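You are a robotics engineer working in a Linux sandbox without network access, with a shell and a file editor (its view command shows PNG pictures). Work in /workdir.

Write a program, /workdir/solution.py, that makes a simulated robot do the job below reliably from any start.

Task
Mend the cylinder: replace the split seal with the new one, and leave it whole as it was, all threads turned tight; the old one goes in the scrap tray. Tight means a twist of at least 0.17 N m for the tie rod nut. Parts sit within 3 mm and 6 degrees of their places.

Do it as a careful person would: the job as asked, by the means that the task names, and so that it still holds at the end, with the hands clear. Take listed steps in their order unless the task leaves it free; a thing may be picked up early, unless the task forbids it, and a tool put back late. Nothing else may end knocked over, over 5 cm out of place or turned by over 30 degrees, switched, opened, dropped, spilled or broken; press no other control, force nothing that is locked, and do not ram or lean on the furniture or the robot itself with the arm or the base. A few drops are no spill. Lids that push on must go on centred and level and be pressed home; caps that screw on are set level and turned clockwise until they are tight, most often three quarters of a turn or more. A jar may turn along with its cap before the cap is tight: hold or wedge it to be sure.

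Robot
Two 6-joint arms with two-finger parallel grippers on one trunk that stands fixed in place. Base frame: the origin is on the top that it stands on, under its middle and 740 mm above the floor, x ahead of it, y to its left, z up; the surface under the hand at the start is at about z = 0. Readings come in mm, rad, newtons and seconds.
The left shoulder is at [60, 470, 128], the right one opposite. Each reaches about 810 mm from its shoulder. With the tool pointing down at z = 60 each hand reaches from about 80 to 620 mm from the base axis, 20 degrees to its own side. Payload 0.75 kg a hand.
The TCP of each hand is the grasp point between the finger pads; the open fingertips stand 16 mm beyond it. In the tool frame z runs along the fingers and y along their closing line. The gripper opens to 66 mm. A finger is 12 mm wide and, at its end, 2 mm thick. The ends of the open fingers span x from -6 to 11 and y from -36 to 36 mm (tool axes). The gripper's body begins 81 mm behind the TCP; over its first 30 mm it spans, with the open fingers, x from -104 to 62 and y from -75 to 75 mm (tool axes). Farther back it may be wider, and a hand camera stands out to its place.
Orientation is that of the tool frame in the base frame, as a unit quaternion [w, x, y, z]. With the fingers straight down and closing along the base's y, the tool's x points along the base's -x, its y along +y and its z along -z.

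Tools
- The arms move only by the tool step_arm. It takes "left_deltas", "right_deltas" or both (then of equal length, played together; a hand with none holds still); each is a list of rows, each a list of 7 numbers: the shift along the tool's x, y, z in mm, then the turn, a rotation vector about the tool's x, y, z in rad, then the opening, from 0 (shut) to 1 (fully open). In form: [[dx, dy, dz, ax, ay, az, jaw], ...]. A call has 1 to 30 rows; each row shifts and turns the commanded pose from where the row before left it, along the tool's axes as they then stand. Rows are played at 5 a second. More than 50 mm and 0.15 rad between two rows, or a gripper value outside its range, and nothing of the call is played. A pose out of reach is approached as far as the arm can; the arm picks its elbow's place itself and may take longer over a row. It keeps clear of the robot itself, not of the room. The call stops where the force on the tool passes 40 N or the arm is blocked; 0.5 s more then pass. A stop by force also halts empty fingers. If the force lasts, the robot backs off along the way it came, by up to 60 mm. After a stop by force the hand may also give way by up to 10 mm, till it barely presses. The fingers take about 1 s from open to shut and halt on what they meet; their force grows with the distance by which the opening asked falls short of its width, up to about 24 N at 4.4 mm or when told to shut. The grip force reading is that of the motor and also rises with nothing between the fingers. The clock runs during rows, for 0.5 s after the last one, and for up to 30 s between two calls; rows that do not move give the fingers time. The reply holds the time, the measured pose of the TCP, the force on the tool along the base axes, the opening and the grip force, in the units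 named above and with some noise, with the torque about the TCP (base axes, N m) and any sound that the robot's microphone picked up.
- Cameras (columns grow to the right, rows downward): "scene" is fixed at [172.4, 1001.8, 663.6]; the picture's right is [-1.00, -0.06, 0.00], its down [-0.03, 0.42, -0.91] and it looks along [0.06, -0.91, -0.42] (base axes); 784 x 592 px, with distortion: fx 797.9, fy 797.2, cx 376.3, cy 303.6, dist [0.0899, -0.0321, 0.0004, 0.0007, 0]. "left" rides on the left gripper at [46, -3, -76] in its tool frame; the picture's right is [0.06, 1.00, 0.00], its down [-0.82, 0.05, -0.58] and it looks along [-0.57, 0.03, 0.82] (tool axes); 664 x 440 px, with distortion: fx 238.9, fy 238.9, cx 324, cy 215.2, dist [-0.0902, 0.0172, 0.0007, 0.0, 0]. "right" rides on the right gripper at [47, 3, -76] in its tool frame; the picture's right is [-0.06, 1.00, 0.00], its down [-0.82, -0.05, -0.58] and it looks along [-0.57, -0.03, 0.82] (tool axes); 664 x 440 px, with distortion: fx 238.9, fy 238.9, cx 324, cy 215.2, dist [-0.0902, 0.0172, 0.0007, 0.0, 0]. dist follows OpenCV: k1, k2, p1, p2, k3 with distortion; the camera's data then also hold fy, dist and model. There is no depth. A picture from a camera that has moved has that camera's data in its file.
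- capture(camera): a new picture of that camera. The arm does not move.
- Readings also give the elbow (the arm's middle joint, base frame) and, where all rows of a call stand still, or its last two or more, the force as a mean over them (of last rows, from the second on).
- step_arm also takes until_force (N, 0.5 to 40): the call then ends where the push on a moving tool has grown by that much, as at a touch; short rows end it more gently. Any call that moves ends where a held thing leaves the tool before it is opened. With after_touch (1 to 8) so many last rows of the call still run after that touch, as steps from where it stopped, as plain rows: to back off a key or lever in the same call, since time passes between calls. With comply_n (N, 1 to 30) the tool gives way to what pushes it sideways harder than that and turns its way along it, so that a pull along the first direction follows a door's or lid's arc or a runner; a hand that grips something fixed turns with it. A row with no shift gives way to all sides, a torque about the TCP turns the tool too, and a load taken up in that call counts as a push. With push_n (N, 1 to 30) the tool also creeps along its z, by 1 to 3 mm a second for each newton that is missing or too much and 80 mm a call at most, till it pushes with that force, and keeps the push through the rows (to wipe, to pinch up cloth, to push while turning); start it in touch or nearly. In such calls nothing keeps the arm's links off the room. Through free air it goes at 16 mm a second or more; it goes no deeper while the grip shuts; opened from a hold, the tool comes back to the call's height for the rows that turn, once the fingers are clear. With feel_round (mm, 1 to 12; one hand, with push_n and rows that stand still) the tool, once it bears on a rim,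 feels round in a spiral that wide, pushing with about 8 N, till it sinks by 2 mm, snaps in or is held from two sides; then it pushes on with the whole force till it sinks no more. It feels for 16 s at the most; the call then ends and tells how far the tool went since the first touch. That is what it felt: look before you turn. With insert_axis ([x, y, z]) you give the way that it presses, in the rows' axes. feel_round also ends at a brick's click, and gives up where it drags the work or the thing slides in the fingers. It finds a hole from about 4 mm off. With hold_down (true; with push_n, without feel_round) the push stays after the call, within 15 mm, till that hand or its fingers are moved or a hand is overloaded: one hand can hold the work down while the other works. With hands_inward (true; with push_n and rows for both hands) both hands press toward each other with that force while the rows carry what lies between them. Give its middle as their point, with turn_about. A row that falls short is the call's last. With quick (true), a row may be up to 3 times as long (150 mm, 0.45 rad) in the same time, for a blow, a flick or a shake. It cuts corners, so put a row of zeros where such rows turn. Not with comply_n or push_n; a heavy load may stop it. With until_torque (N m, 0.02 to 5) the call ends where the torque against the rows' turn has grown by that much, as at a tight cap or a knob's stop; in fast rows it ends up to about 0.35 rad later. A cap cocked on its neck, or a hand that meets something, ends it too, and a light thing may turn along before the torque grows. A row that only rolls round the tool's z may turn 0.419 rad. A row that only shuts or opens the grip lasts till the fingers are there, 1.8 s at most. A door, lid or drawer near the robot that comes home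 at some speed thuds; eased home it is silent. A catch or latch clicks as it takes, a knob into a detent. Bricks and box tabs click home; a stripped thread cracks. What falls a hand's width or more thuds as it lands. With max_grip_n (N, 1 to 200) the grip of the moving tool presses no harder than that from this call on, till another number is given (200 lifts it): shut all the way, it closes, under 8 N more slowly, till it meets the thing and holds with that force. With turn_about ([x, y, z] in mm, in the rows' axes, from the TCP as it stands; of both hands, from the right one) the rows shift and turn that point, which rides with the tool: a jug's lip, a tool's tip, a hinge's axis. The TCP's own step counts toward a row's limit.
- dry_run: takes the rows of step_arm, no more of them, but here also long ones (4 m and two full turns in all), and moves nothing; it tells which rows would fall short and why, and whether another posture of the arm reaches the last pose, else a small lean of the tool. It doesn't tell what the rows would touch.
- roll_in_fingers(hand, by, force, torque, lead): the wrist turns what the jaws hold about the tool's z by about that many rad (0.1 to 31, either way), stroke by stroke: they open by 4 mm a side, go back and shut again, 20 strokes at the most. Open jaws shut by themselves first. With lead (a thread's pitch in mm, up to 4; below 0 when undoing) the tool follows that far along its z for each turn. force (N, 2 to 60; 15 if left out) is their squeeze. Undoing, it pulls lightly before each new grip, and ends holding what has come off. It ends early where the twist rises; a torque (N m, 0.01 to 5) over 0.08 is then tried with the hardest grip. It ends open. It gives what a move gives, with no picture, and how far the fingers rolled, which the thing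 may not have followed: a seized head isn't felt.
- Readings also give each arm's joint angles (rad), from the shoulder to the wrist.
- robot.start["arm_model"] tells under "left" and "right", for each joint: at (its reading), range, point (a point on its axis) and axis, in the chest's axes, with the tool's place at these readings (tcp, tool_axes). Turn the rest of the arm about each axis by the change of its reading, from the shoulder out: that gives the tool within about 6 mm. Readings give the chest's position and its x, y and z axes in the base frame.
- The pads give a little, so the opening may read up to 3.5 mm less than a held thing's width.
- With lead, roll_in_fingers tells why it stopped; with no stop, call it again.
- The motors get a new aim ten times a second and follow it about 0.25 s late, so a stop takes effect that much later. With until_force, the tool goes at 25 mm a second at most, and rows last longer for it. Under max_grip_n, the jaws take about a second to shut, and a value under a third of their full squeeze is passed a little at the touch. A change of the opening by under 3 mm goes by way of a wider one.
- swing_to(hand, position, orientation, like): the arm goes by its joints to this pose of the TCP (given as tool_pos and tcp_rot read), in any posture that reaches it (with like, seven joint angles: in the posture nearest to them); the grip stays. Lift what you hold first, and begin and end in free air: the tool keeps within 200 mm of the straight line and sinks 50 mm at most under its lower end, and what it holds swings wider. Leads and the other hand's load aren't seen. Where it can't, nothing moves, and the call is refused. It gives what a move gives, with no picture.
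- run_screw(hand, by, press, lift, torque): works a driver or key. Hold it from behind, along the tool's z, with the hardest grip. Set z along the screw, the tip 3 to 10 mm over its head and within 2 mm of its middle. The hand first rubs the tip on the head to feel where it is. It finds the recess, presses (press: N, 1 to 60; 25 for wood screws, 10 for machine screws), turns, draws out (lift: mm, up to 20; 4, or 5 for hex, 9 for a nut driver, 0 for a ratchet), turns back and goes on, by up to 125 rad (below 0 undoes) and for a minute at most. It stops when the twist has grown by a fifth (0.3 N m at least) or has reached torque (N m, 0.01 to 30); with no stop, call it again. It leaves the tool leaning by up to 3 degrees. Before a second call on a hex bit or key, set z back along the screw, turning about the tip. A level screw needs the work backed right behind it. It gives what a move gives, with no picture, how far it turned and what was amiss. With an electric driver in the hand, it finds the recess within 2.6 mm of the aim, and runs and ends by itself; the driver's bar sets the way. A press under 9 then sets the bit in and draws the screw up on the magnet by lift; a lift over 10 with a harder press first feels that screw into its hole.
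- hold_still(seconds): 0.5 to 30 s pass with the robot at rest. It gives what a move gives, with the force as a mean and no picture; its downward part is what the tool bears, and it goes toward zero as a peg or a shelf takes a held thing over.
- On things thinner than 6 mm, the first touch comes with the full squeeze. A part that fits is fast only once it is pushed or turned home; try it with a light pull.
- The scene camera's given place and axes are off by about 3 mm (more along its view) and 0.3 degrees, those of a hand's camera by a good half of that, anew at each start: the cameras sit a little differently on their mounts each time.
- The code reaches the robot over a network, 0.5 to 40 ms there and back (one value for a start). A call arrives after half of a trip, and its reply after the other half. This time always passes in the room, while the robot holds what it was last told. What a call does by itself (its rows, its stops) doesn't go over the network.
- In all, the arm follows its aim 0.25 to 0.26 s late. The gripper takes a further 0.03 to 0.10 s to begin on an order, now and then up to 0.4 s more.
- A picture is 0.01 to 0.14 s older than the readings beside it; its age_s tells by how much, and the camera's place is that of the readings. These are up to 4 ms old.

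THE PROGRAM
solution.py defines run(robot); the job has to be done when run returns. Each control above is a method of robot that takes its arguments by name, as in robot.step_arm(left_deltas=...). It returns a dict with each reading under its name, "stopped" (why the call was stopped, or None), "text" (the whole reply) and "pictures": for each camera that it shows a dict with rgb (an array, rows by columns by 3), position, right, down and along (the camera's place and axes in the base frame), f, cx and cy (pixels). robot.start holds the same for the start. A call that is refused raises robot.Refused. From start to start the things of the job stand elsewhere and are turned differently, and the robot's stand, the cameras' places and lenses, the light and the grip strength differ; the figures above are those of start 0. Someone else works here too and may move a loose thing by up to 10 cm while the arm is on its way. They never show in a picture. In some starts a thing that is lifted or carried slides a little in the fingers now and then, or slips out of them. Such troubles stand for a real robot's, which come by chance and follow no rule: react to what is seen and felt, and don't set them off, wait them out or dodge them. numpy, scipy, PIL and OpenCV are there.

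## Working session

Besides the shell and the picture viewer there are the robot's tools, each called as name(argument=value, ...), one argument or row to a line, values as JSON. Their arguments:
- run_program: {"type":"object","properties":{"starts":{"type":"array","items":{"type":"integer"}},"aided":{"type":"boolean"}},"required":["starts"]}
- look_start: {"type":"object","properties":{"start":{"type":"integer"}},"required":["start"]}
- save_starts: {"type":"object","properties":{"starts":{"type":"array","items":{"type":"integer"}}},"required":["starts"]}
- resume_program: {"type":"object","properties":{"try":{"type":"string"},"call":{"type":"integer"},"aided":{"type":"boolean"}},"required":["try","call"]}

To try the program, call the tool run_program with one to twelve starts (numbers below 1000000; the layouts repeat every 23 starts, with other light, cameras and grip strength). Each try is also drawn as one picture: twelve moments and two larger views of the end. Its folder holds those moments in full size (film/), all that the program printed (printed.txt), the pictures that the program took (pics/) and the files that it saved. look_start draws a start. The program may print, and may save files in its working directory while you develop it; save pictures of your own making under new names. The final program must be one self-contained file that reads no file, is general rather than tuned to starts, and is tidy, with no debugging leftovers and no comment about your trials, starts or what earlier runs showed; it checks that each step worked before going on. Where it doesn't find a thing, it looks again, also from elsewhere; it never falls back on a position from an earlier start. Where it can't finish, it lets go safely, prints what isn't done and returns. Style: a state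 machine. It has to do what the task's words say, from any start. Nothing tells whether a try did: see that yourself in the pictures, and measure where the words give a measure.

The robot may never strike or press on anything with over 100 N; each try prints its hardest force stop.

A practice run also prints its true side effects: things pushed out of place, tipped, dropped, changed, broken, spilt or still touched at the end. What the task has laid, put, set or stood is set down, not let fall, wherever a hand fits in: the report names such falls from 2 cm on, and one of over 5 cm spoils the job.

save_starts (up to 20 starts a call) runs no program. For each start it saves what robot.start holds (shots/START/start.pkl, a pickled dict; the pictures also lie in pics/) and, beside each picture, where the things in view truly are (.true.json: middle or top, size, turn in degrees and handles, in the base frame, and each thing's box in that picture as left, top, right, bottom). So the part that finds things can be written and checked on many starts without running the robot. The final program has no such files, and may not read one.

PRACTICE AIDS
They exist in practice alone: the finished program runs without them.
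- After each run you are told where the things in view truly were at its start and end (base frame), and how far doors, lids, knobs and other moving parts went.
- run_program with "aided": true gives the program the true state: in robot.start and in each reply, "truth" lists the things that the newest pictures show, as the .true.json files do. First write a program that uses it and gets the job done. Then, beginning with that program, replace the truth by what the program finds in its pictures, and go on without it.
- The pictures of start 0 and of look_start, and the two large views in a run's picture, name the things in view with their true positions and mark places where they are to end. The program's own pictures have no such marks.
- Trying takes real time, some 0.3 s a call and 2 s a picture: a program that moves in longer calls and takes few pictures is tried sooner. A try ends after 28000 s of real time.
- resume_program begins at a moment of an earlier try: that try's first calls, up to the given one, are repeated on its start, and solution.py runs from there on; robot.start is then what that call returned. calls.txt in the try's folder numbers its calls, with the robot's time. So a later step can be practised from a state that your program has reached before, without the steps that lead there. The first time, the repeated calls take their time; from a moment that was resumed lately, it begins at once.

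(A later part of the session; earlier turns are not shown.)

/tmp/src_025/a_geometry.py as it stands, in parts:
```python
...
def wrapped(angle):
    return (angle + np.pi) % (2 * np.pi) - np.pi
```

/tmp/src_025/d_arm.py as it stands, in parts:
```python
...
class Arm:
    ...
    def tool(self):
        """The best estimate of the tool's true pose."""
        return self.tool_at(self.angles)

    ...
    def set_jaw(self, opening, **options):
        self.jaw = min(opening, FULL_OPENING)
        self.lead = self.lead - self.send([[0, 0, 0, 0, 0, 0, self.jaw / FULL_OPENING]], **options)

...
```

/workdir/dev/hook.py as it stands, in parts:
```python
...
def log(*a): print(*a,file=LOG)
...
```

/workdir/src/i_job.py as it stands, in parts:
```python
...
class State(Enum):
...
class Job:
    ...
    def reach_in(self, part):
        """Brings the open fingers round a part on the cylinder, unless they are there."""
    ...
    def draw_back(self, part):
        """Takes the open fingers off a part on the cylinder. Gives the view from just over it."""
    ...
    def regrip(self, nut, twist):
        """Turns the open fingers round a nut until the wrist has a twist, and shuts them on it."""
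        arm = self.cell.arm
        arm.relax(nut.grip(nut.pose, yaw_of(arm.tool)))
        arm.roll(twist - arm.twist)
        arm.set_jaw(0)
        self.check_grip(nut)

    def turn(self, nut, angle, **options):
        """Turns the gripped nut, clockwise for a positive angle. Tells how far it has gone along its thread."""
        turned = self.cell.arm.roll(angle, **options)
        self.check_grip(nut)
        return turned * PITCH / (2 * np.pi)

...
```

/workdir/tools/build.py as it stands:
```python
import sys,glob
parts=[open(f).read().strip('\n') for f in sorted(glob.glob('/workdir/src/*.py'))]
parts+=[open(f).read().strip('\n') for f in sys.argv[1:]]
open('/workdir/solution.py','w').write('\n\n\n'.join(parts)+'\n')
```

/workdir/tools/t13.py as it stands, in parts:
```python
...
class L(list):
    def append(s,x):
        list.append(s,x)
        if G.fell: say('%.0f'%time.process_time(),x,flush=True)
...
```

```bash
cd /workdir; awk '$1>=522 && $1<=557' runs/029_start123/replies.txt | cut -c1-200; grep "  roll" runs/029_start123/log.txt | sed -n '1,30p' | cut -c1-100; sed -n '/TIGHTEN second nut call 708/,/TIGHTEN third/p' runs/029_start123/log.txt | cut -c1-150 | head -70
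```

```text
522 917.3 step_arm {'right_deltas': 6} right [214.2, -127.5, 165.5] [-0.4, -0.6, 18.5] [-0.55, 0.15, 0.07] 21.0 30.8
523 917.3 capture {'camera': 'right'} right
524 918.7 step_arm {'right_deltas': 1} right [214.1, -127.5, 165.6] [-2.1, -7.6, -11.1] [0.46, -0.01, 0.01] 21.0 30.9
525 920.1 step_arm {'right_deltas': 1} right [214.2, -127.7, 165.9] [-0.2, 1.0, 0.9] [-0.16, 0.15, 0.02] 29.0 0.1
526 921.2 step_arm {'right_deltas': 3} right [214.4, -127.7, 165.9] [1.5, 3.5, -2.0] [-0.09, 0.0, 0.04] 29.0 0.1
527 922.3 step_arm {'right_deltas': 3} right [214.5, -126.3, 168.0] [3.6, 7.5, -0.3] [-0.3, 0.03, -0.03] 29.0 0.1
528 923.4 step_arm {'right_deltas': 3} right [215.3, -127.8, 166.2] [4.7, 10.2, 1.7] [-0.3, 0.16, -0.02] 29.0 0.1
529 924.5 step_arm {'right_deltas': 3} right [215.7, -126.8, 166.1] [5.7, 10.5, 2.2] [-0.29, 0.14, 0.01] 29.0 0.1
530 925.7 step_arm {'right_deltas': 3} right [214.8, -128.5, 166.3] [2.3, 3.1, -3.3] [0.2, -0.18, 0.01] 29.0 0.1
531 926.8 step_arm {'right_deltas': 3} right [214.1, -126.3, 166.6] [0.3, 2.8, -1.7] [-0.15, 0.0, 0.04] 29.0 0.1
532 927.5 step_arm {'right_deltas': 1} right [213.9, -127.7, 166.7] [-2.0, -5.0, -5.2] [0.26, -0.02, -0.03] 29.0 0.1
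533 929.4 step_arm {'right_deltas': 7} right [214.6, -127.3, 166.9] [-0.6, -0.6, -0.7] [-0.2, 0.13, -0.01] 29.0 0.0
534 930.3 step_arm {'right_deltas': 1} right [214.6, -127.2, 167.0] [-1.6, -1.2, -0.4] [-0.07, -0.06, -0.01] 21.9 30.7
535 933.6 step_arm {'right_deltas': 14, 'until_torque': 0.17} right [214.4, -127.0, 166.2] [0.7, 2.0, -0.1] [-0.13, 0.27, -0.01] 21.9 30.4
536 934.5 step_arm {'right_deltas': 1} right [214.1, -126.9, 166.3] [0.5, 1.1, -0.3] [-0.18, -0.03, 0.01] 28.8 0.2
537 935.2 step_arm {'right_deltas': 1} right [214.2, -126.0, 164.5] [4.0, 7.4, 2.8] [-0.21, 0.14, 0.01] 28.8 0.1
538 938.5 step_arm {'right_deltas': 14} right [213.7, -126.3, 163.3] [0.7, 1.8, -2.0] [0.15, -0.16, 0.0] 28.8 0.0
539 939.5 step_arm {'right_deltas': 1} right [214.8, -127.3, 163.4] [1.3, 1.6, -0.5] [-0.04, -0.06, -0.06] 21.9 31.2
540 942.8 step_arm {'right_deltas': 14, 'until_torque': 0.17} right [214.3, -126.9, 162.6] [1.5, 2.3, -0.4] [-0.1, 0.16, 0.04] 21.9 31.0
541 943.7 step_arm {'right_deltas': 1} right [214.0, -126.8, 163.2] [-1.6, -4.4, -5.3] [0.23, -0.2, 0.01] 29.0 0.0
542 944.4 step_arm {'right_deltas': 1} right [214.1, -126.1, 163.1] [3.5, 6.9, 1.7] [-0.27, 0.18, -0.01] 29.0 0.0
543 947.7 step_arm {'right_deltas': 14} right [214.0, -126.9, 162.3] [0.1, -0.7, -2.8] [0.05, -0.08, 0.03] 29.0 0.0
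544 948.6 step_arm {'right_deltas': 1} right [214.8, -127.2, 162.2] [0.3, -0.6, -0.8] [0.2, -0.14, 0.04] 22.0 31.5
545 951.9 step_arm {'right_deltas': 14, 'until_torque': 0.17} right [214.1, -126.9, 161.2] [1.4, 1.5, -0.7] [-0.11, 0.21, 0.01] 22.0 31.2
546 952.8 step_arm {'right_deltas': 1} right [213.8, -127.0, 161.9] [-2.8, -4.6, -4.8] [0.21, -0.17, -0.02] 28.5 0.1
547 953.6 step_arm {'right_deltas': 1} right [214.2, -126.2, 161.9] [4.2, 7.5, 2.1] [-0.21, 0.2, 0.03] 28.5 0.0
548 956.9 step_arm {'right_deltas': 14} right [213.7, -126.4, 161.4] [-1.6, -2.7, -2.6] [0.09, -0.08, 0.0] 28.5 0.1
549 957.8 step_arm {'right_deltas': 1} right [214.8, -127.2, 161.5] [-0.9, -5.3, 0.5] [0.16, -0.19, -0.01] 22.0 31.0
550 961.1 step_arm {'right_deltas': 14, 'until_torque': 0.17} right [214.0, -127.0, 160.5] [3.0, 4.6, 0.3] [-0.13, 0.17, 0.02] 22.0 30.9
551 962.5 step_arm {'right_deltas': 1} right [214.3, -127.1, 160.5] [0.2, -1.2, -1.8] [0.16, 0.04, -0.04] 28.9 0.0
552 963.2 step_arm {'right_deltas': 1} right [214.0, -126.9, 160.5] [-1.5, 0.8, -0.9] [0.01, -0.11, 0.04] 28.9 0.1
553 966.5 step_arm {'right_deltas': 14} right [214.4, -126.5, 160.9] [-0.2, 1.8, -0.6] [-0.03, -0.06, 0.02] 28.9 0.2
554 967.4 step_arm {'right_deltas': 1} right [215.1, -126.8, 161.0] [-0.4, -1.1, -1.2] [-0.07, -0.12, 0.02] 21.8 30.7
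555 970.7 step_arm {'right_deltas': 14, 'until_torque': 0.17} right [209.6, -119.6, 160.4] [-0.3, 3.5, 1.8] [0.23, -0.22, -0.03] 17.5 31.4
556 971.4 step_arm {'right_deltas': 1} right [209.5, -119.6, 160.5] [0.9, 6.2, 1.9] [0.12, -0.08, -0.05] 17.5 30.5
557 972.8 step_arm {'right_deltas': 1} right [209.6, -119.7, 160.5] [-0.6, -0.1, -0.2] [0.03, 0.03, 0.03] 28.6 0.0
  roll 31 -5.70 5.68 M 0.01 w 21.9 g 30.9 [278.7 -70.9 158.2]
  roll 36 -5.70 5.68 M 0.02 w 21.7 g 31.1 [278.8 -71.1 160.4]
  roll 41 -5.70 5.68 M -0.08 w 21.6 g 30.3 [278.8 -70.9 162.6]
  roll 46 -5.70 5.68 M -0.03 w 21.7 g 30.5 [278.9 -71.  164.2]
  roll 51 -5.70 5.68 M 0.00 w 22.0 g 31.3 [279.  -70.9 165.2]
  roll 56 -5.70 5.69 M 0.03 w 22.0 g 31.3 [279.  -70.9 166.8]
  roll 61 -5.70 5.68 M 0.00 w 21.8 g 30.7 [278.7 -71.1 167.6]
  roll 85 -5.70 5.68 M -0.02 w 21.7 g 30.9 [ 223.5 -126.4  159.7]
  roll 90 -5.70 5.68 M 0.00 w 21.6 g 30.7 [ 223.9 -126.1  160.4]
  roll 95 -5.70 5.69 M 0.01 w 21.7 g 31.4 [ 223.6 -126.1  161.3]
  roll 100 -5.70 5.68 M -0.05 w 21.9 g 30.7 [ 222.6 -127.   163. ]
  roll 105 -5.70 5.68 M -0.04 w 22.0 g 30.8 [ 222.8 -126.8  164.8]
  roll 110 -5.70 5.68 M -0.02 w 22.1 g 30.9 [ 223.2 -126.6  166.9]
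  roll 115 -5.70 5.69 M -0.05 w 21.8 g 30.9 [ 223.2 -126.6  167.3]
  roll 138 -5.70 5.68 M -0.01 w 21.1 g 31.3 [223.7 -70.  158.1]
  roll 143 -5.70 5.68 M -0.03 w 21.3 g 31.0 [223.5 -70.1 159. ]
  roll 148 -5.70 5.68 M -0.05 w 21.1 g 31.6 [223.4 -70.5 159.9]
  roll 153 -5.70 5.68 M -0.02 w 21.0 g 31.0 [223.5 -70.1 161.9]
  roll 158 -5.70 5.68 M -0.01 w 21.2 g 30.5 [223.1 -70.9 163.1]
  roll 163 -5.70 5.68 M -0.01 w 21.0 g 30.5 [223.6 -70.3 164.2]
  roll 168 -5.70 5.68 M 0.01 w 21.3 g 30.8 [223.6 -70.1 166.9]
  roll 193 -5.70 5.69 M -0.08 w 21.9 g 31.4 [ 279.8 -126.4  160.2]
  roll 198 -5.70 5.68 M -0.04 w 21.9 g 31.0 [ 279.7 -126.7  161.3]
  roll 203 -5.70 5.69 M 0.01 w 21.8 g 31.1 [ 279.2 -126.8  161.9]
  roll 208 -5.70 5.68 M -0.01 w 21.9 g 31.2 [ 279.6 -126.9  163.5]
  roll 213 -5.70 5.69 M 0.01 w 22.0 g 31.1 [ 279.8 -126.5  164.9]
  roll 218 -5.70 5.69 M -0.06 w 21.8 g 30.9 [ 278.8 -127.3  166.4]
  roll 223 -5.70 5.69 M -0.03 w 21.9 g 30.6 [ 279.2 -126.8  167.3]
  roll 468 5.70 5.69 M 0.04 w 21.8 g 31.3 [279.3 -70.1 163.7]
  roll 473 5.70 5.68 M -0.01 w 21.5 g 31.0 [279.  -70.6 161.9]
== TIGHTEN second nut call 708 t 1207.0 cpu 144
  travel r 709 710 [ 215.1 -128.1  205. ] heading 65 q [1.14, 0.06, 1.58, 0.02, 1.51, -0.01] miss [-0.   1.6 -2.3]
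  sight 711 r 0.78/426 fix [-0.2 -0.6 -0.5  0.1 -0.2  0. ] at [ 214.9 -127.1  202.2]
  sight 713 r 0.79/447 fix [ 0.1  0.1 -0.1  0.2 -0.1 -0. ] at [ 215.7 -129.4  177.2]
  settle True 1 [ 0.1 -0.6 -2.2 -0.   0.   0.3]
  move 715 z 159.0 miss [-0.8  0.6 -0.7 -0.2  0.1 -0.2] F [0.8 0.  4.8]
  settle True 1 [-0.  -0.1 -1.4 -0.2  0.1 -0.2]
  roll 720 0.10 0.09 M 0.08 w 21.7 g 30.6 [ 222.4 -126.5  157.6]
  roll 721 0.10 0.10 M 0.00 w 21.7 g 30.9 [ 222.5 -126.4  157.6]
  roll 722 0.10 0.09 M 0.08 w 21.7 g 30.8 [ 222.5 -126.4  157.6]
  roll 723 0.10 0.10 M 0.08 w 21.7 g 30.8 [ 222.6 -126.4  157.6]
  roll 724 0.10 0.10 M 0.04 w 21.7 g 30.9 [ 222.7 -126.4  157.6]
  roll 725 0.10 0.10 M 0.05 w 21.7 g 30.6 [ 222.8 -126.4  157.5]
  roll 726 0.10 0.10 M 0.05 w 21.7 g 30.9 [ 222.8 -126.4  157.5]
  roll 727 0.10 0.09 M 0.07 w 21.7 g 30.8 [ 223.  -126.4  157.5]
  roll 728 0.10 0.11 M 0.05 w 21.7 g 30.9 [ 223.  -126.5  157.5]
  roll 729 0.10 0.10 M -0.02 w 21.7 g 31.7 [ 223.1 -126.4  157.5]
  roll 730 0.10 0.11 M 0.04 w 21.7 g 30.8 [ 223.5 -126.3  157.5]
  roll 731 0.10 0.09 M 0.06 w 21.7 g 31.0 [ 223.5 -126.3  157.5]
  roll 732 0.10 0.11 M 0.09 w 21.7 g 30.6 [ 223.6 -126.3  157.5]
  roll 733 0.10 0.10 M 0.07 w 21.7 g 30.3 [ 223.6 -126.4  157.5]
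  roll 734 0.10 0.10 M 0.04 w 21.7 g 31.0 [ 223.7 -126.5  157.5]
  roll 735 0.10 0.10 M 0.09 w 21.7 g 31.4 [ 223.9 -126.5  157.4]
  roll 736 0.10 0.10 M 0.08 w 21.7 g 31.1 [ 223.9 -126.6  157.4]
  roll 737 0.10 0.10 M 0.05 w 21.7 g 31.4 [ 223.8 -126.9  157.5]
  roll 738 0.10 0.10 M 0.08 w 21.7 g 30.9 [ 223.8 -127.   157.5]
  roll 739 0.10 0.11 M 0.06 w 21.7 g 31.2 [ 223.8 -127.1  157.5]
  roll 740 0.10 0.09 M 0.06 w 21.7 g 31.1 [ 223.8 -127.2  157.4]
  roll 741 0.10 0.10 M 0.07 w 21.7 g 31.2 [ 223.8 -127.2  157.4]
  roll 742 0.10 0.10 M 0.00 w 21.7 g 30.7 [ 223.9 -127.3  157.4]
  roll 743 0.10 0.09 M 0.04 w 21.7 g 31.9 [ 223.9 -127.3  157.4]
  roll 744 0.10 0.11 M 0.02 w 21.7 g 30.6 [ 223.8 -127.3  157.3]
  roll 745 0.10 0.10 M 0.08 w 21.7 g 30.9 [ 223.9 -127.4  157.3]
  roll 746 0.10 0.10 M 0.04 w 21.7 g 31.3 [ 223.8 -127.5  157.2]
  roll 747 0.10 0.11 M 0.02 w 21.7 g 31.0 [ 223.7 -127.6  157.3]
  roll 748 0.10 0.09 M 0.06 w 21.7 g 30.8 [ 223.6 -127.6  157.3]
  roll 749 0.10 0.10 M 0.08 w 21.7 g 31.3 [ 223.7 -127.6  157.2]
  roll 750 0.10 0.10 M 0.04 w 21.7 g 31.3 [ 223.6 -127.5  157.2]
  roll 751 0.10 0.10 M 0.09 w 21.7 g 31.1 [ 223.5 -127.7  157.2]
  roll 752 0.10 0.10 M 0.05 w 21.7 g 31.3 [ 223.5 -127.7  157.2]
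  roll 753 0.10 0.10 M 0.10 w 21.7 g 31.4 [ 223.4 -127.7  157.2]
  roll 754 0.10 0.10 M 0.06 w 21.7 g 30.8 [ 223.3 -127.8  157.1]
  roll 755 0.10 0.10 M 0.03 w 21.7 g 30.6 [ 223.3 -128.1  157.1]
  roll 756 0.10 0.10 M 0.04 w 21.7 g 31.0 [ 223.2 -128.1  157.1]
  roll 757 0.10 0.10 M 0.05 w 21.7 g 31.1 [ 223.1 -128.   157.1]
  move 759 z 178.0 miss [-1.2  0.7  0.5  0.2  0.3 -0. ] F [-0.2  1.5 -6.4]
  sight 760 r 0.70/252 fix [ 0.2  0.3 -0.3  0.  -0.2 -0. ] at [ 214.1 -127.1  178.2]
   PRINT Setback: the twist on the second nut has only reached 0.10 N m.
   FAILED -> SCREW
== SCREW second nut call 761 t 1273.0 cpu 145
  travel r 762 764 [ 215.1 -128.1  205. ] heading 65 q [1.14, 0.06, 1.59, 0.02, 1.5, -0.02] miss [-0.   0.1 -2.2]
  sight 765 r 0.81/426 fix [-0.2 -0.2 -0.1  0.2 -0.   0. ] at [ 215.  -128.3  202.7]
  sight 767 r 0.79/446 fix [-0.1 -0.3  0.   0.  -0.  -0. ] at [ 215.7 -128.8  178.2]
  settle True 0 [ 0.5 -0.6  0.2  0.1 -0.   0.4]
  move 768 z 159.0 miss [-0.4 -0.3  0.9 -0.3  0.1 -0.1] F [1.5 1.6 4.4]
  settle True 0 [-0.4 -0.4  0.9 -0.3  0.1 -0.1]
  roll 772 5.70 5.67 M 0.15 w 21.8 g 30.5 [ 223.4 -126.1  159.4]
   ! 777 ['stopped in row 3 (right hand): the torque grew by the amount asked; the commanded pose is now the measured one']
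  roll 777 5.70 0.68 M -0.16 w 20.9 g 31.0 [ 226.5 -126.6  159.1]
  move 779 z 178.1 miss [-1.2 -1.3 -2.  -0.4  0.4  1. ] F [ 0.6 -0.4 -7.1]
  sight 780 r 0.76/297 fix [-0.   0.   0.1  0.   0.  -0. ] at [ 213.9 -129.4  176.2]
  mounted second nut 0.94/63 0.94/63 0.94/63 True rise 0.0 [-0.  -0.1  0.   0.1 -0.  -0. ] [([215.0, -128.0], [132.0, 154.0], -57.0, 0)] [([243.0, -10
== TIGHTEN second nut call 781 t 1303.4 cpu 147
  travel r 782 783 [ 215.1 -128.1  205. ] heading 65 q [1.14, 0.06, 1.59, 0.01, 1.5, -0.01] miss [-1.1  0.6 -3.9]
  sight 784 r 0.78/427 fix [-0.1 -0.1 -0.1  0.1 -0.  -0.1] at [ 213.9 -127.6  201. ]
  sight 786 r 0.77/442 fix [ 0.1 -0.   0.1  0.  -0.  -0. ] at [ 214.5 -127.8  175.1]
  settle True 0 [-0.7  0.2 -2.9 -0.3  0.4  0.1]
  move 787 z 159.0 miss [-1.8  0.2 -1.9 -0.6  0.5  0.1] F [0.2 1.2 5.6]
  settle True 4 [-0.3 -0.4 -2.1  0.4  0.2 -0.1]
  roll 795 0.10 0.08 M 0.20 w 21.2 g 30.6 [ 223.  -127.5  160.3]
```

```bash
cd /workdir; for s in 115 116 117 118 120 121 122 123 124 125 126; do echo -n "$s: "; awk '/^== /{if(t)printf "%s | ",m; t=($2=="TIGHTEN"); m=""} t&&/^  roll/{m=m" "substr($6,2+($6<0))} END{print ""}' runs/029_start$s/log.txt | sed -E 's/( \.[01][0-9]){6,}/ ../g' | cut -c1-330; done; grep -n -A3 "SCREW second nut" runs/029_start125/log.txt | head -3; sed -n '/TIGHTEN second nut/,/TIGHTEN third/p' runs/029_start125/log.txt | cut -c1-130 | head -50
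```

```text
115:  .20 .04 .00 .23 .43 |  .. .22 .21 .25 .25 .28 |  .. .26 .31 .37 |  .. .21 .25 .27 .20 .18 | 
116:  .39 .34 |  .. .26 .31 .26 .33 .33 |  .02 .10 .16 .07 .15 .20 .31 .33 |  .. .28 .40 | 
117:  .26 .22 .13 .06 .26 .38 |  .. .23 .28 .28 .25 .22 |  .05 .10 .15 .11 .15 .22 .29 .42 |  .06 .06 .07 .10 .12 .21 .28 .34 | 
118:  .25 .21 .12 .11 .33 .45 |  .. .20 .23 .23 .24 |  .04 .05 .09 .02 .10 .22 .24 .28 .30 .33 |  .10 .14 .19 .27 .21 .33 .33 | 
120:  .22 .25 .09 .19 .24 .28 .43 |  .. .21 .18 .21 .18 .28 |  .. .25 .32 .24 .22 .23 |  .11 .14 .16 .18 .21 .19 .21 .12 .30 | 
121:  .07 .08 .18 .25 .27 .24 .38 |  .23 .26 .21 .32 .27 .32 |  .24 .21 .18 .35 .30 |  .08 .13 .25 .26 .19 .27 .24 .11 .14 .25 | 
122:  .17 .04 .11 .28 .43 |  .. .27 .29 .32 |  .06 .07 .21 .29 .37 |  .06 .16 .24 .24 .38 | 
123:  .40 .34 |  .. |  .20 .26 .27 .32 .30 |  .06 .05 .06 .05 .07 .32 .28 .12 .07 .22 .49 |  .. .20 .29 .20 .10 .10 .28 .38 | 
124:  .21 .13 .05 .24 .42 |  .. .20 .21 .24 .28 .27 .29 |  .04 .12 .16 .21 .32 .29 |  .09 .11 .09 .21 .22 .36 .34 | 
125:  .01 .12 .31 .30 |  .. .20 .14 .17 .19 .22 |  .06 .06 .16 .19 .26 .20 .28 .26 .34 |  .. .20 .24 .28 .38 |  .. .30 .33 | 
126:  .14 .04 .09 .43 .39 |  .. .21 .19 .23 .26 .30 |  .03 .01 .07 .01 .06 .20 .28 .32 |  .. .23 .22 .27 .47 | 
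37:== UNSCREW second nut call 75 t 179.6 cpu 71
38-  travel l 75 76 [251.4 399.1 300. ] heading -90 q [0.36, -0.5, 1.8, 0.01, 1.81, -1.25] miss [-0.4  1.   1.5]
39-  travel r 77 78 [214.9 -27.9 205. ] heading 71 q [1.25, 0.41, 1.08, -0.04, 1.64, -0.02] miss [ 0.5  3.1 -4.5]
== TIGHTEN second nut call 764 t 1298.5 cpu 164
  travel l 764 765 [251.4 399.1 300. ] heading -90 q [0.34, -0.51, 1.82, 0.0, 1.81, -1.26] miss [-2.6  4.  -1.7]
  travel r 766 767 [214.9 -27.9 205. ] heading 71 q [1.26, 0.41, 1.09, -0.04, 1.64, -0.02] miss [-0.6  1.9 -5.4]
  sight 768 r 0.89/409 fix [-0.   0.1 -0.4 -0.  -0.2 -0.1] at [214.3 -25.9 199.2]
  sight 770 r 0.87/460 fix [ 0.   0.2  0.1  0.1 -0.   0. ] at [214.7 -26.7 170.4]
  settle True 1 [ 0.2  0.2 -1.7  0.1  0.1  0.1]
  move 772 z 159.0 miss [ 0.1  0.2  0.6  0.3 -0.   0.2] F [2.2 3.5 5.1]
  settle True 0 [ 0.1  0.2  0.6  0.3 -0.   0.2]
  roll 776 0.10 0.09 M 0.01 w 21.5 g 33.4 [213.6 -27.7 160.2]
  roll 777 0.10 0.10 M 0.04 w 21.4 g 33.0 [213.5 -27.8 160.2]
  roll 778 0.10 0.10 M 0.07 w 21.4 g 33.4 [213.5 -27.7 160.2]
  roll 779 0.10 0.10 M 0.10 w 21.4 g 32.8 [213.5 -27.8 160.2]
  roll 780 0.10 0.10 M 0.10 w 21.4 g 33.4 [213.3 -27.8 160.1]
  roll 781 0.10 0.10 M 0.09 w 21.4 g 32.8 [213.3 -27.8 160.1]
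  roll 782 0.10 0.10 M 0.11 w 21.4 g 32.7 [213.3 -27.8 160.1]
  roll 783 0.10 0.10 M 0.15 w 21.4 g 33.1 [213.2 -27.8 160.1]
  roll 784 0.10 0.10 M 0.16 w 21.4 g 32.5 [213.2 -27.8 160. ]
  roll 785 0.10 0.10 M 0.16 w 21.4 g 33.1 [213.2 -27.8 160. ]
  roll 786 0.10 0.10 M 0.18 w 21.4 g 32.9 [213.1 -27.8 160. ]
  roll 787 0.10 0.10 M 0.19 w 21.4 g 33.3 [213.1 -27.8 160. ]
  roll 788 0.10 0.10 M 0.20 w 21.4 g 33.3 [213.1 -27.7 160. ]
  roll 789 0.10 0.10 M 0.14 w 21.4 g 33.3 [213.  -27.6 160. ]
  roll 790 0.10 0.10 M 0.17 w 21.4 g 32.6 [213.  -27.6 160. ]
  roll 791 0.10 0.10 M 0.19 w 21.4 g 33.2 [213.  -27.5 160. ]
  roll 792 0.10 0.09 M 0.22 w 21.4 g 33.2 [213.  -27.5 160. ]
  move 794 z 178.0 miss [ 0.7  0.9  1.6  0.1 -0.2 -0.1] F [-0.9 -1.5 -5.9]
  sight 795 r 0.82/482 fix [-0.1  0.2 -0.2 -0.   0.  -0. ] at [215.5 -26.8 179.4]
   PRINT Setback: the twist on the second nut has only reached 0.22 N m.
   FAILED -> TIGHTEN
== TIGHTEN second nut call 796 t 1342.0 cpu 165
  travel r 797 798 [214.9 -27.9 205. ] heading 71 q [1.25, 0.4, 1.09, -0.03, 1.64, -0.03] miss [ 0.6 -0.7 -1.4]
  sight 799 r 0.85/408 fix [ 0.2 -0.  -0.1 -0.  -0.1 -0. ] at [215.7 -28.7 203.5]
  sight 801 r 0.85/455 fix [-0.1  0.1  0.1  0.   0.   0. ] at [213.9 -27.1 175.9]
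  settle True 1 [ 0.2  0.3 -0.8  0.  -0.3 -0.3]
  move 803 z 159.0 miss [-1.5 -0.7  0.5 -0.   0.2 -0.3] F [0.6 2.2 5.1]
  settle True 1 [-0.1  0.  -1.2  0.3  0.   0.1]
  roll 808 0.10 0.09 M 0.06 w 21.5 g 33.5 [213.7 -27.7 160.3]
  roll 809 0.10 0.11 M 0.06 w 21.2 g 33.8 [213.6 -27.9 160.3]
  roll 810 0.10 0.09 M 0.16 w 20.9 g 32.9 [213.5 -27.6 160.4]
  roll 811 0.10 0.10 M 0.19 w 20.9 g 32.9 [213.5 -27.6 160.3]
  roll 812 0.10 0.10 M 0.26 w 20.9 g 33.5 [213.3 -27.5 160.3]
  roll 813 0.10 0.10 M 0.20 w 20.9 g 32.2 [213.3 -27.5 160.3]
  roll 814 0.10 0.10 M 0.28 w 20.9 g 33.2 [213.3 -27.5 160.3]
  roll 815 0.10 0.10 M 0.26 w 20.9 g 33.2 [213.3 -27.4 160.3]
  roll 816 0.10 0.10 M 0.34 w 20.9 g 33.1 [213.3 -27.5 160.3]
  move 818 z 178.0 miss [ 0.6 -0.5  1.  -0.1 -0.1 -1.3] F [ -3.  -12.2  -6. ]
  sight 819 r 0.88/455 fix [ 0.2  0.3 -0.2 -0.  -0.1  0. ] at [215.7 -28.2 178.8]
== TIGHTEN third nut call 820 t 1369.6 cpu 166
```

```bash
cd /workdir; for s in 117 122 118; do grep "^== FINISH" runs/029_start$s/log.txt; done
cat > dev/check.py <<'E'
def finish(job):
    cell=job.cell
    for nut in job.nuts:
        job.part=nut; job.reach_in(nut); arm=cell.arm
        def yaw():
            L=[t for t in arm.reply['truth'] if 'tie rod nut' in t['name'] and 'centre' in t]
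            t=min(L,key=lambda t:np.linalg.norm(np.array(t['centre'][:2])-nut.home[:2,3])); return t['yaw']
        y0=yaw(); job.regrip(nut,-1.0); out=[f'{y0} grip {yaw()}']
        for k in range(22):
            job.turn(nut,0.04,pause=6); out.append('%.2f:%d'%(arm.moment@-arm.tool[:3,2],wrapped(np.radians(y0-yaw()))*57.3+.01))
            if wrapped(np.radians(y0-yaw()))>0.14: break
        arm.set_jaw(nut.kind.opening); log('CHECK',nut.name,*out,'after',yaw()); job.draw_back(nut)
    return State.DONE
Job.finish=finish
E
for s in 117 122 118; do echo "029_start$s $(grep '^== FINISH' runs/029_start$s/log.txt | awk '{print $(NF-4)}')"; done > dev/resume.txt; cat dev/resume.txt; python3 tools/build.py dev/hook.py dev/check.py
```

```text
== FINISH fourth nut call 770 t 1297.3 cpu 158
== FINISH fourth nut call 768 t 1296.2 cpu 145
== FINISH fourth nut call 775 t 1318.7 cpu 150
029_start117 770
029_start122 768
029_start118 775
```

resume_program(
  try="029_start117",
  call=770,
  aided=true,
)

```text
start 117: the program ran to its end; ended at 1290 s after 5 calls; force stops 0; side effects: cy nut1 is still touched; picture: runs/030_start117/film.png
truly, at the start (base frame, mm): piston rod middle [243.0, -100.0, 98.0], turned -90.0 degrees; new seal middle [183.0, 10.0, 7.0], turned 108.0 degrees; cylinder barrel middle [243.0, -100.0, 74.0], turned -90.0 degrees; cylinder head middle [237.0, -100.0, 129.0], turned -90.0 degrees; tie rod nut middle [215.0, -72.0, 143.0], turned -90.0 degrees; tie rod nut middle [271.0, -72.0, 143.0], turned -90.0 degrees; tie rod nut middle [215.0, -128.0, 143.0], turned -90.0 degrees; tie rod nut middle [271.0, -128.0, 143.0], turned -90.0 degrees; scrap tray top [206.0, -347.0, 4.0], turned 132.0 degrees; scrap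 tray middle [206.0, -347.0, 11.0], turned 132.0 degrees; bellows cup middle [348.0, 445.0, 15.0], turned -90.0 degrees; bellows cup middle [348.0, 510.0, 15.0], turned -90.0 degrees; brass stem nut middle [278.0, 445.0, 7.0], turned -90.0 degrees; brass stem nut middle [278.0, 510.0, 7.0], turned -90.0 degrees; backing plate middle [206.0, 450.0, 16.0], turned -90.0 degrees; bellows cup middle [348.0, 380.0, 15.0], turned -90.0 degrees
truly, at the end (base frame, mm): piston rod middle [243.0, -100.0, 98.0], turned -90.0 degrees; cylinder barrel middle [243.0, -100.0, 74.0], turned -90.0 degrees; cylinder head middle [237.0, -100.0, 131.0], turned -90.0 degrees; tie rod nut middle [271.0, -72.0, 143.0], turned 81.0 degrees; tie rod nut middle [65.0, -155.0, 11.0], turned 179.0 degrees; split seal middle [208.0, -348.0, 11.0], turned 76.0 degrees; scrap tray top [206.0, -347.0, 4.0], turned 132.0 degrees; leaflet middle [489.0, -27.0, 133.0], turned -105.0 degrees; backing plate middle [206.0, 450.0, 16.0], turned -90.0 degrees; brass stem nut middle [278.0, 380.0, 7.0], turned -90.0 degrees; brass stem nut middle [278.0, 445.0, 7.0], turned -90.0 degrees; plate rest middle [206.0, 450.0, 6.0], turned -90.0 degrees; bellows cup middle [348.0, 380.0, 15.0], turned -90.0 degrees; bellows cup middle [348.0, 445.0, 15.0], turned -90.0 degrees; brass stem nut middle [278.0, 510.0, 7.0], turned -90.0 degrees; bellows cup middle [348.0, 510.0, 15.0], turned -90.0 degrees
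Setback: the cylinder is not seen as it should be.
```

run_program(
  starts=[140,145,141],
  aided=true,
)

```text
start 140: the program ran to its end; ended at 1517 s after 915 calls; force stops 0; side effects: none; picture: runs/031_start140/film.png
truly, at the start (base frame, mm): piston rod middle [243.0, -100.0, 98.0], turned -90.0 degrees; new seal middle [183.0, 10.0, 7.0], turned 108.0 degrees; cylinder barrel middle [243.0, -100.0, 74.0], turned -90.0 degrees; cylinder head middle [237.0, -100.0, 129.0], turned -90.0 degrees; tie rod nut middle [215.0, -72.0, 143.0], turned -90.0 degrees; tie rod nut middle [271.0, -72.0, 143.0], turned -90.0 degrees; tie rod nut middle [215.0, -128.0, 143.0], turned -90.0 degrees; tie rod nut middle [271.0, -128.0, 143.0], turned -90.0 degrees; scrap tray top [206.0, -347.0, 4.0], turned 132.0 degrees; bellows cup middle [348.0, 445.0, 15.0], turned -90.0 degrees; bellows cup middle [348.0, 510.0, 15.0], turned -90.0 degrees; brass stem nut middle [278.0, 445.0, 7.0], turned -90.0 degrees; brass stem nut middle [278.0, 510.0, 7.0], turned -90.0 degrees; backing plate middle [206.0, 450.0, 16.0], turned -90.0 degrees; bellows cup middle [348.0, 380.0, 15.0], turned -90.0 degrees; brass stem nut middle [278.0, 380.0, 7.0], turned -90.0 degrees
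truly, at the end (base frame, mm): piston rod middle [243.0, -100.0, 98.0], turned -90.0 degrees; new seal middle [244.0, -100.0, 57.0], turned 123.0 degrees; cylinder barrel middle [243.0, -100.0, 74.0], turned -90.0 degrees; cylinder head middle [237.0, -100.0, 129.0], turned -90.0 degrees; tie rod nut middle [215.0, -72.0, 143.0], turned -27.0 degrees; tie rod nut middle [271.0, -72.0, 143.0], turned 175.0 degrees; tie rod nut middle [215.0, -128.0, 143.0], turned -167.0 degrees; tie rod nut middle [271.0, -128.0, 143.0], turned 172.0 degrees; split seal middle [199.0, -349.0, 11.0], turned 73.0 degrees; scrap tray top [206.0, -347.0, 4.0], turned 132.0 degrees; leaflet middle [489.0, -27.0, 133.0], turned -105.0 degrees; backing plate middle [206.0, 450.0, 16.0], turned -90.0 degrees; brass stem nut middle [278.0, 380.0, 7.0], turned -90.0 degrees; brass stem nut middle [278.0, 445.0, 7.0], turned -90.0 degrees; plate rest middle [206.0, 450.0, 6.0], turned -90.0 degrees; scrap tray middle [206.0, -347.0, 11.0], turned 132.0 degrees
Setback: the head is not as it was last seen.
Setback: the head is not as it was last seen.

start 145: the program ran to its end; ended at 1530 s after 922 calls; force stops 0; side effects: none; picture: runs/031_start145/film.png
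truly, at the start (base frame, mm): piston rod middle [243.0, -100.0, 98.0], turned -90.0 degrees; new seal middle [135.0, -40.0, 7.0], turned 106.0 degrees; cylinder barrel middle [243.0, -100.0, 74.0], turned -90.0 degrees; cylinder head middle [237.0, -100.0, 129.0], turned -90.0 degrees; tie rod nut middle [215.0, -72.0, 143.0], turned -90.0 degrees; tie rod nut middle [271.0, -72.0, 143.0], turned -90.0 degrees; tie rod nut middle [215.0, -128.0, 143.0], turned -90.0 degrees; tie rod nut middle [271.0, -128.0, 143.0], turned -90.0 degrees; scrap tray top [203.0, -309.0, 4.0], turned -122.0 degrees; bellows cup middle [348.0, 445.0, 15.0], turned -90.0 degrees; scrap tray middle [203.0, -309.0, 11.0], turned -122.0 degrees; bellows cup middle [348.0, 510.0, 15.0], turned -90.0 degrees; brass stem nut middle [278.0, 445.0, 7.0], turned -90.0 degrees; brass stem nut middle [278.0, 510.0, 7.0], turned -90.0 degrees; backing plate middle [206.0, 450.0, 16.0], turned -90.0 degrees; bellows cup middle [348.0, 380.0, 15.0], turned -90.0 degrees
truly, at the end (base frame, mm): piston rod middle [243.0, -100.0, 98.0], turned -89.0 degrees; new seal middle [243.0, -99.0, 57.0], turned 152.0 degrees; cylinder barrel middle [243.0, -100.0, 74.0], turned -91.0 degrees; cylinder head middle [237.0, -100.0, 129.0], turned -90.0 degrees; tie rod nut middle [215.0, -72.0, 143.0], turned -169.0 degrees; tie rod nut middle [271.0, -72.0, 143.0], turned 110.0 degrees; tie rod nut middle [215.0, -128.0, 143.0], turned -175.0 degrees; tie rod nut middle [271.0, -128.0, 143.0], turned -157.0 degrees; split seal middle [205.0, -317.0, 11.0], turned 90.0 degrees; scrap tray top [203.0, -309.0, 4.0], turned -122.0 degrees; leaflet middle [449.0, -85.0, 133.0], turned -91.0 degrees; scrap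 tray middle [203.0, -309.0, 11.0], turned -122.0 degrees; backing plate middle [206.0, 450.0, 16.0], turned -90.0 degrees; bellows cup middle [348.0, 380.0, 15.0], turned -90.0 degrees; bellows cup middle [348.0, 445.0, 15.0], turned -90.0 degrees; bellows cup middle [348.0, 510.0, 15.0], turned -90.0 degrees

start 141: the program ran to its end; ended at 1658 s after 982 calls; force stops 0; side effects: none; picture: runs/031_start141/film.png
truly, at the start (base frame, mm): piston rod middle [243.0, 0.0, 98.0], turned -90.0 degrees; new seal middle [76.0, -81.0, 7.0], turned 63.0 degrees; cylinder barrel middle [243.0, 0.0, 74.0], turned -90.0 degrees; cylinder head middle [237.0, 0.0, 129.0], turned -90.0 degrees; tie rod nut middle [215.0, 28.0, 143.0], turned -90.0 degrees; tie rod nut middle [271.0, 28.0, 143.0], turned -90.0 degrees; tie rod nut middle [215.0, -28.0, 143.0], turned -90.0 degrees; tie rod nut middle [271.0, -28.0, 143.0], turned -90.0 degrees; scrap tray top [243.0, -290.0, 4.0], turned -90.0 degrees; leaflet middle [537.0, 103.0, 133.0], turned -89.0 degrees; scrap tray middle [243.0, -290.0, 11.0], turned -90.0 degrees; yellow-capped suction cup middle [68.0, -230.0, 22.0], turned -80.0 degrees
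truly, at the end (base frame, mm): piston rod middle [243.0, 0.0, 98.0], turned -91.0 degrees; cylinder barrel middle [243.0, 0.0, 74.0], turned -90.0 degrees; cylinder head middle [237.0, 0.0, 129.0], turned -91.0 degrees; tie rod nut middle [215.0, 28.0, 143.0], turned 123.0 degrees; tie rod nut middle [271.0, 28.0, 143.0], turned 68.0 degrees; tie rod nut middle [215.0, -28.0, 143.0], turned -148.0 degrees; tie rod nut middle [271.0, -28.0, 143.0], turned -35.0 degrees; split seal middle [242.0, -290.0, 11.0], turned 85.0 degrees; scrap tray top [243.0, -290.0, 4.0], turned -90.0 degrees; brass stem nut middle [278.0, 480.0, 7.0], turned -90.0 degrees; bellows cup middle [348.0, 480.0, 15.0], turned -90.0 degrees; leaflet middle [537.0, 103.0, 133.0], turned -89.0 degrees; backing plate middle [206.0, 550.0, 16.0], turned -90.0 degrees; brass stem nut middle [278.0, 545.0, 7.0], turned -90.0 degrees; plate rest middle [206.0, 550.0, 6.0], turned -90.0 degrees; bellows cup middle [348.0, 545.0, 15.0], turned -90.0 degrees
```

```bash
cd /workdir; for s in 140 145 141; do echo "$s: "; awk '/^== /{if(t)printf "%s | ",m; t=($2=="TIGHTEN"); m=""} t&&/^  roll/{m=m" "substr($6,2+($6<0))} END{print ""}' runs/031_start$s/log.txt | sed -E 's/( \.[01][0-9]){6,}/ ../g' | cut -c1-330; grep CHECK runs/031_start$s/log.txt; done
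```

```text
140: 
 .11 .05 .11 .21 .32 .29 |  .. .23 .25 .28 .28 .34 |  .. .23 .25 .25 .24 .15 .31 .08 .07 .23 |  .. .20 .18 .19 .29 .24 .21 | 
CHECK first nut 175.0 grip 175.0 0.16:0 0.17:0 0.11:0 0.09:0 0.06:0 -0.05:0 0.06:0 0.07:0 0.17:0 0.21:0 0.34:0 0.29:0 0.30:0 0.25:0 0.26:0 0.22:1 0.18:1 0.11:1 0.27:1 0.23:1 0.05:1 0.04:1 after 174.0
CHECK second nut -159.0 grip -159.0 0.07:1 0.15:3 0.17:5 0.19:7 0.23:8 0.24:9 after -168.0
CHECK third nut -25.0 grip -25.0 -0.00:0 0.01:0 0.05:0 0.08:0 0.16:0 0.16:0 0.23:0 0.26:1 0.30:1 0.22:1 0.23:2 0.20:2 0.19:2 0.10:2 0.27:2 0.25:2 0.12:2 0.17:3 0.04:3 0.03:3 0.07:3 0.13:3 after -28.0
CHECK fourth nut 178.0 grip 178.0 0.12:0 0.09:0 0.03:0 -0.03:0 0.12:0 0.19:0 0.21:1 0.29:1 0.20:2 0.28:2 0.23:2 0.24:3 0.25:3 0.24:4 0.24:4 0.09:4 0.20:4 0.27:5 0.23:5 0.23:5 0.23:5 0.26:6 after 172.0
145: 
 .13 .14 .42 .41 |  .. .21 .17 .26 .26 .28 .37 |  .. .32 .36 |  .19 .25 .32 .43 | 
CHECK first nut 110.0 grip 110.0 0.20:0 0.16:0 0.13:0 0.05:0 0.15:0 0.20:0 0.35:0 0.34:0 0.40:0 0.40:0 0.42:0 0.38:0 0.32:0 0.21:0 0.30:0 0.49:0 0.29:0 0.24:0 0.33:0 0.37:0 0.16:0 0.16:0 after 110.0
CHECK second nut -165.0 grip -165.0 0.07:0 0.11:1 0.13:3 0.17:5 0.20:7 0.23:8 0.23:10 after -175.0
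CHECK third nut -161.0 grip -161.0 0.20:0 0.22:0 0.27:0 0.31:1 0.31:1 0.32:2 0.35:2 0.35:3 0.35:3 0.15:3 0.32:4 0.45:4 0.36:5 0.26:5 0.28:5 0.29:6 0.37:6 0.36:6 0.38:7 0.29:7 0.50:8 0.56:8 after -169.0
CHECK fourth nut -150.0 grip -150.0 0.15:0 0.17:0 0.17:0 0.13:0 -0.03:0 0.14:0 0.15:0 0.19:1 0.28:1 0.24:1 0.33:2 0.33:2 0.38:3 0.36:4 0.40:4 0.29:5 0.31:5 0.30:6 0.18:6 0.30:6 0.37:7 0.27:7 after -157.0
141: 
 .42 .37 |  .. .23 .29 .32 |  .09 .12 .10 .19 .21 .31 .35 |  .06 .13 .16 .03 .18 .25 .36 | 
CHECK first nut 69.0 grip 69.0 0.41:0 0.39:0 0.36:0 0.35:0 0.33:0 0.31:0 0.26:0 0.21:0 0.19:0 0.09:0 0.05:0 0.02:0 0.06:0 0.23:0 0.32:0 0.44:1 0.42:1 0.44:1 0.40:1 0.37:1 0.41:1 0.41:1 after 68.0
CHECK second nut -144.0 grip -144.0 0.12:2 0.16:4 0.22:4 0.20:4 0.14:4 0.16:4 0.10:4 0.10:4 0.17:4 0.32:4 0.44:4 0.50:4 0.48:4 0.44:4 0.42:4 0.40:4 0.40:4 0.14:4 0.38:4 0.46:4 0.34:4 0.14:4 after -148.0
CHECK third nut 130.0 grip 130.0 0.26:0 0.32:1 0.39:2 0.38:2 0.34:3 0.35:3 0.30:4 0.30:4 0.26:4 0.21:5 0.22:5 0.18:5 0.15:5 0.11:5 0.09:5 0.01:5 0.15:5 0.20:5 0.24:5 0.29:6 0.34:6 0.36:7 after 123.0
CHECK fourth nut -26.0 grip -26.0 0.22:0 0.24:1 0.27:1 0.34:3 0.30:4 0.37:5 0.39:5 0.36:6 0.32:6 0.32:7 0.18:7 0.22:7 0.35:8 0.42:8 0.25:9 after -35.0
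```

```bash
cd /workdir; cp -r src /tmp/src_029; cat tools/edit.py; cat src/a_geometry.py; grep -n "candidates(" src/*.py tools/*.py | cut -c1-170; grep -n "tight" src/*.py tools/mock.py | cut -c1-170; ls -la --time-style=full-iso runs/031_start140/state0.pkl runs/031_start141/log.txt
```

```text
def sub(path,old,new):
    s=open(path).read(); assert s.count(old)==1,(path,old[:70],s.count(old)); open(path,'w').write(s.replace(old,new))
def between(path,a,b,new):
    s=open(path).read(); assert s.count(a)==1,(path,a,s.count(a)); i=s.index(a); j=s.index(b,i) if b else len(s); open(path,'w').write(s[:i]+new+s[j:])
g='/workdir/src/g_cell.py'; h='/workdir/src/h_plan.py'; j='/workdir/src/i_job.py'; d='/workdir/src/d_arm.py'
"""Mends a tie rod cylinder: takes it apart, scraps the split seal, fits the new one and tightens the nuts."""

from dataclasses import dataclass
from enum import Enum, auto

import cv2
import numpy as np

# --------------------------------------------------------------------------------------
# Rigid motions: 4 x 4 matrices, millimetres and radians
# --------------------------------------------------------------------------------------

X, Y, Z = np.eye(3)


def rot(vector):
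    return cv2.Rodrigues(np.asarray(vector, float))[0]


def rot_log(R):
    axis = np.array([R[2, 1] - R[1, 2], R[0, 2] - R[2, 0], R[1, 0] - R[0, 1]]) / 2
    sine, cosine = np.linalg.norm(axis), (np.trace(R) - 1) / 2
    if cosine < -0.99:
        return cv2.Rodrigues(np.ascontiguousarray(R))[0].ravel()
    return axis * (np.arctan2(sine, cosine) / sine if sine > 1e-12 else 1.0)


def pose(position=(0, 0, 0), R=None):
    T = np.eye(4)
    T[:3, 3] = position
    if R is not None:
        T[:3, :3] = R
    return T


def inv(T):
    return pose(-T[:3, :3].T @ T[:3, 3], T[:3, :3].T)


def apply(T, points):
    return np.asarray(points, float) @ T[:3, :3].T + T[:3, 3]


def nudged(T, step):
    """T shifted by step[:3] and turned about its own origin by step[3:], in the parent's axes."""
    return pose(T[:3, 3] + step[:3], rot(step[3:]) @ T[:3, :3])


def difference(goal, T):
    """The step for which nudged(T, step) is goal."""
    return np.r_[goal[:3, 3] - T[:3, 3], rot_log(goal[:3, :3] @ T[:3, :3].T)]


def nearest_rotation(M):
    U, _, V = np.linalg.svd(M)
    return U @ np.diag([1, 1, np.linalg.det(U @ V)]) @ V


def unit(v):
    return v / np.maximum(np.linalg.norm(v, axis=-1, keepdims=True), 1e-12)


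def raised(T, height):
    return pose(Z * height) @ T


def yaw_of(T):
    """How far T is turned about the vertical, judged by its y axis."""
    return float(np.arctan2(-T[0, 1], T[1, 1]))


def lean_of(T):
    return float(np.arccos(np.clip(T[2, 2], -1, 1)))


def upright(T, z=0.0):
    return pose([*T[:2, 3], z], rot(Z * yaw_of(T)))


def apart(A, B):
    """The level distance between two poses."""
    return float(np.linalg.norm(A[:2, 3] - B[:2, 3]))


def wrapped(angle):
    return (angle + np.pi) % (2 * np.pi) - np.pi
src/f_search.py:55:    def candidates(self, view, around, reach, count=3):
src/g_cell.py:372:        for score, guess in CYLINDER_LOOKS.candidates(view, np.array([280, 0]), 450):
src/g_cell.py:382:        found = [TRAY_LOOKS.candidates(view, around[:2, 3], reach, 1)[0] for view in views]
src/g_cell.py:408:                     for score, place in looks.candidates(view, part.pose[:2, 3], reach, 8) if score > looks.least]
tools/cands.py:31:        cs=NUT_LOOKS.candidates(v,tool[:2,3],450,8)
tools/t8.py:9:    for score,guess in CYLINDER_LOOKS.candidates(v,np.array([280,0]),450)[:2]:
tools/t9.py:7:      for score,guess in CYLINDER_LOOKS.candidates(v,np.array([280,0]),450)[:1]:
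src/a_geometry.py:1:"""Mends a tie rod cylinder: takes it apart, scraps the split seal, fits the new one and tightens the nuts."""
src/g_cell.py:90:        self.tight = kind is NUT_KIND
src/i_job.py:18:    TIGHTEN = auto()    # turn a nut tight
src/i_job.py:140:        return work + [(nut, State.TIGHTEN) for nut in self.nuts if not nut.tight]
src/i_job.py:223:        arm, rise, nut.tight = cell.arm, nut.rise, False
src/i_job.py:332:    def tighten(self):
src/i_job.py:343:        nut.tight = sum(sorted(twists)[-2:]) / 2 > self.TIGHT
src/i_job.py:346:        if not nut.tight:
src/i_job.py:451:            print("The cylinder has its new seal and is whole and tight; the split seal is in the scrap tray.")
-rw-r--r-- 1 agent agent  4012 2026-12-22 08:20:52.319072616 +0000 runs/031_start140/state0.pkl
-rw-r--r-- 1 agent agent 51827 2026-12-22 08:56:56.243072616 +0000 runs/031_start141/log.txt
```

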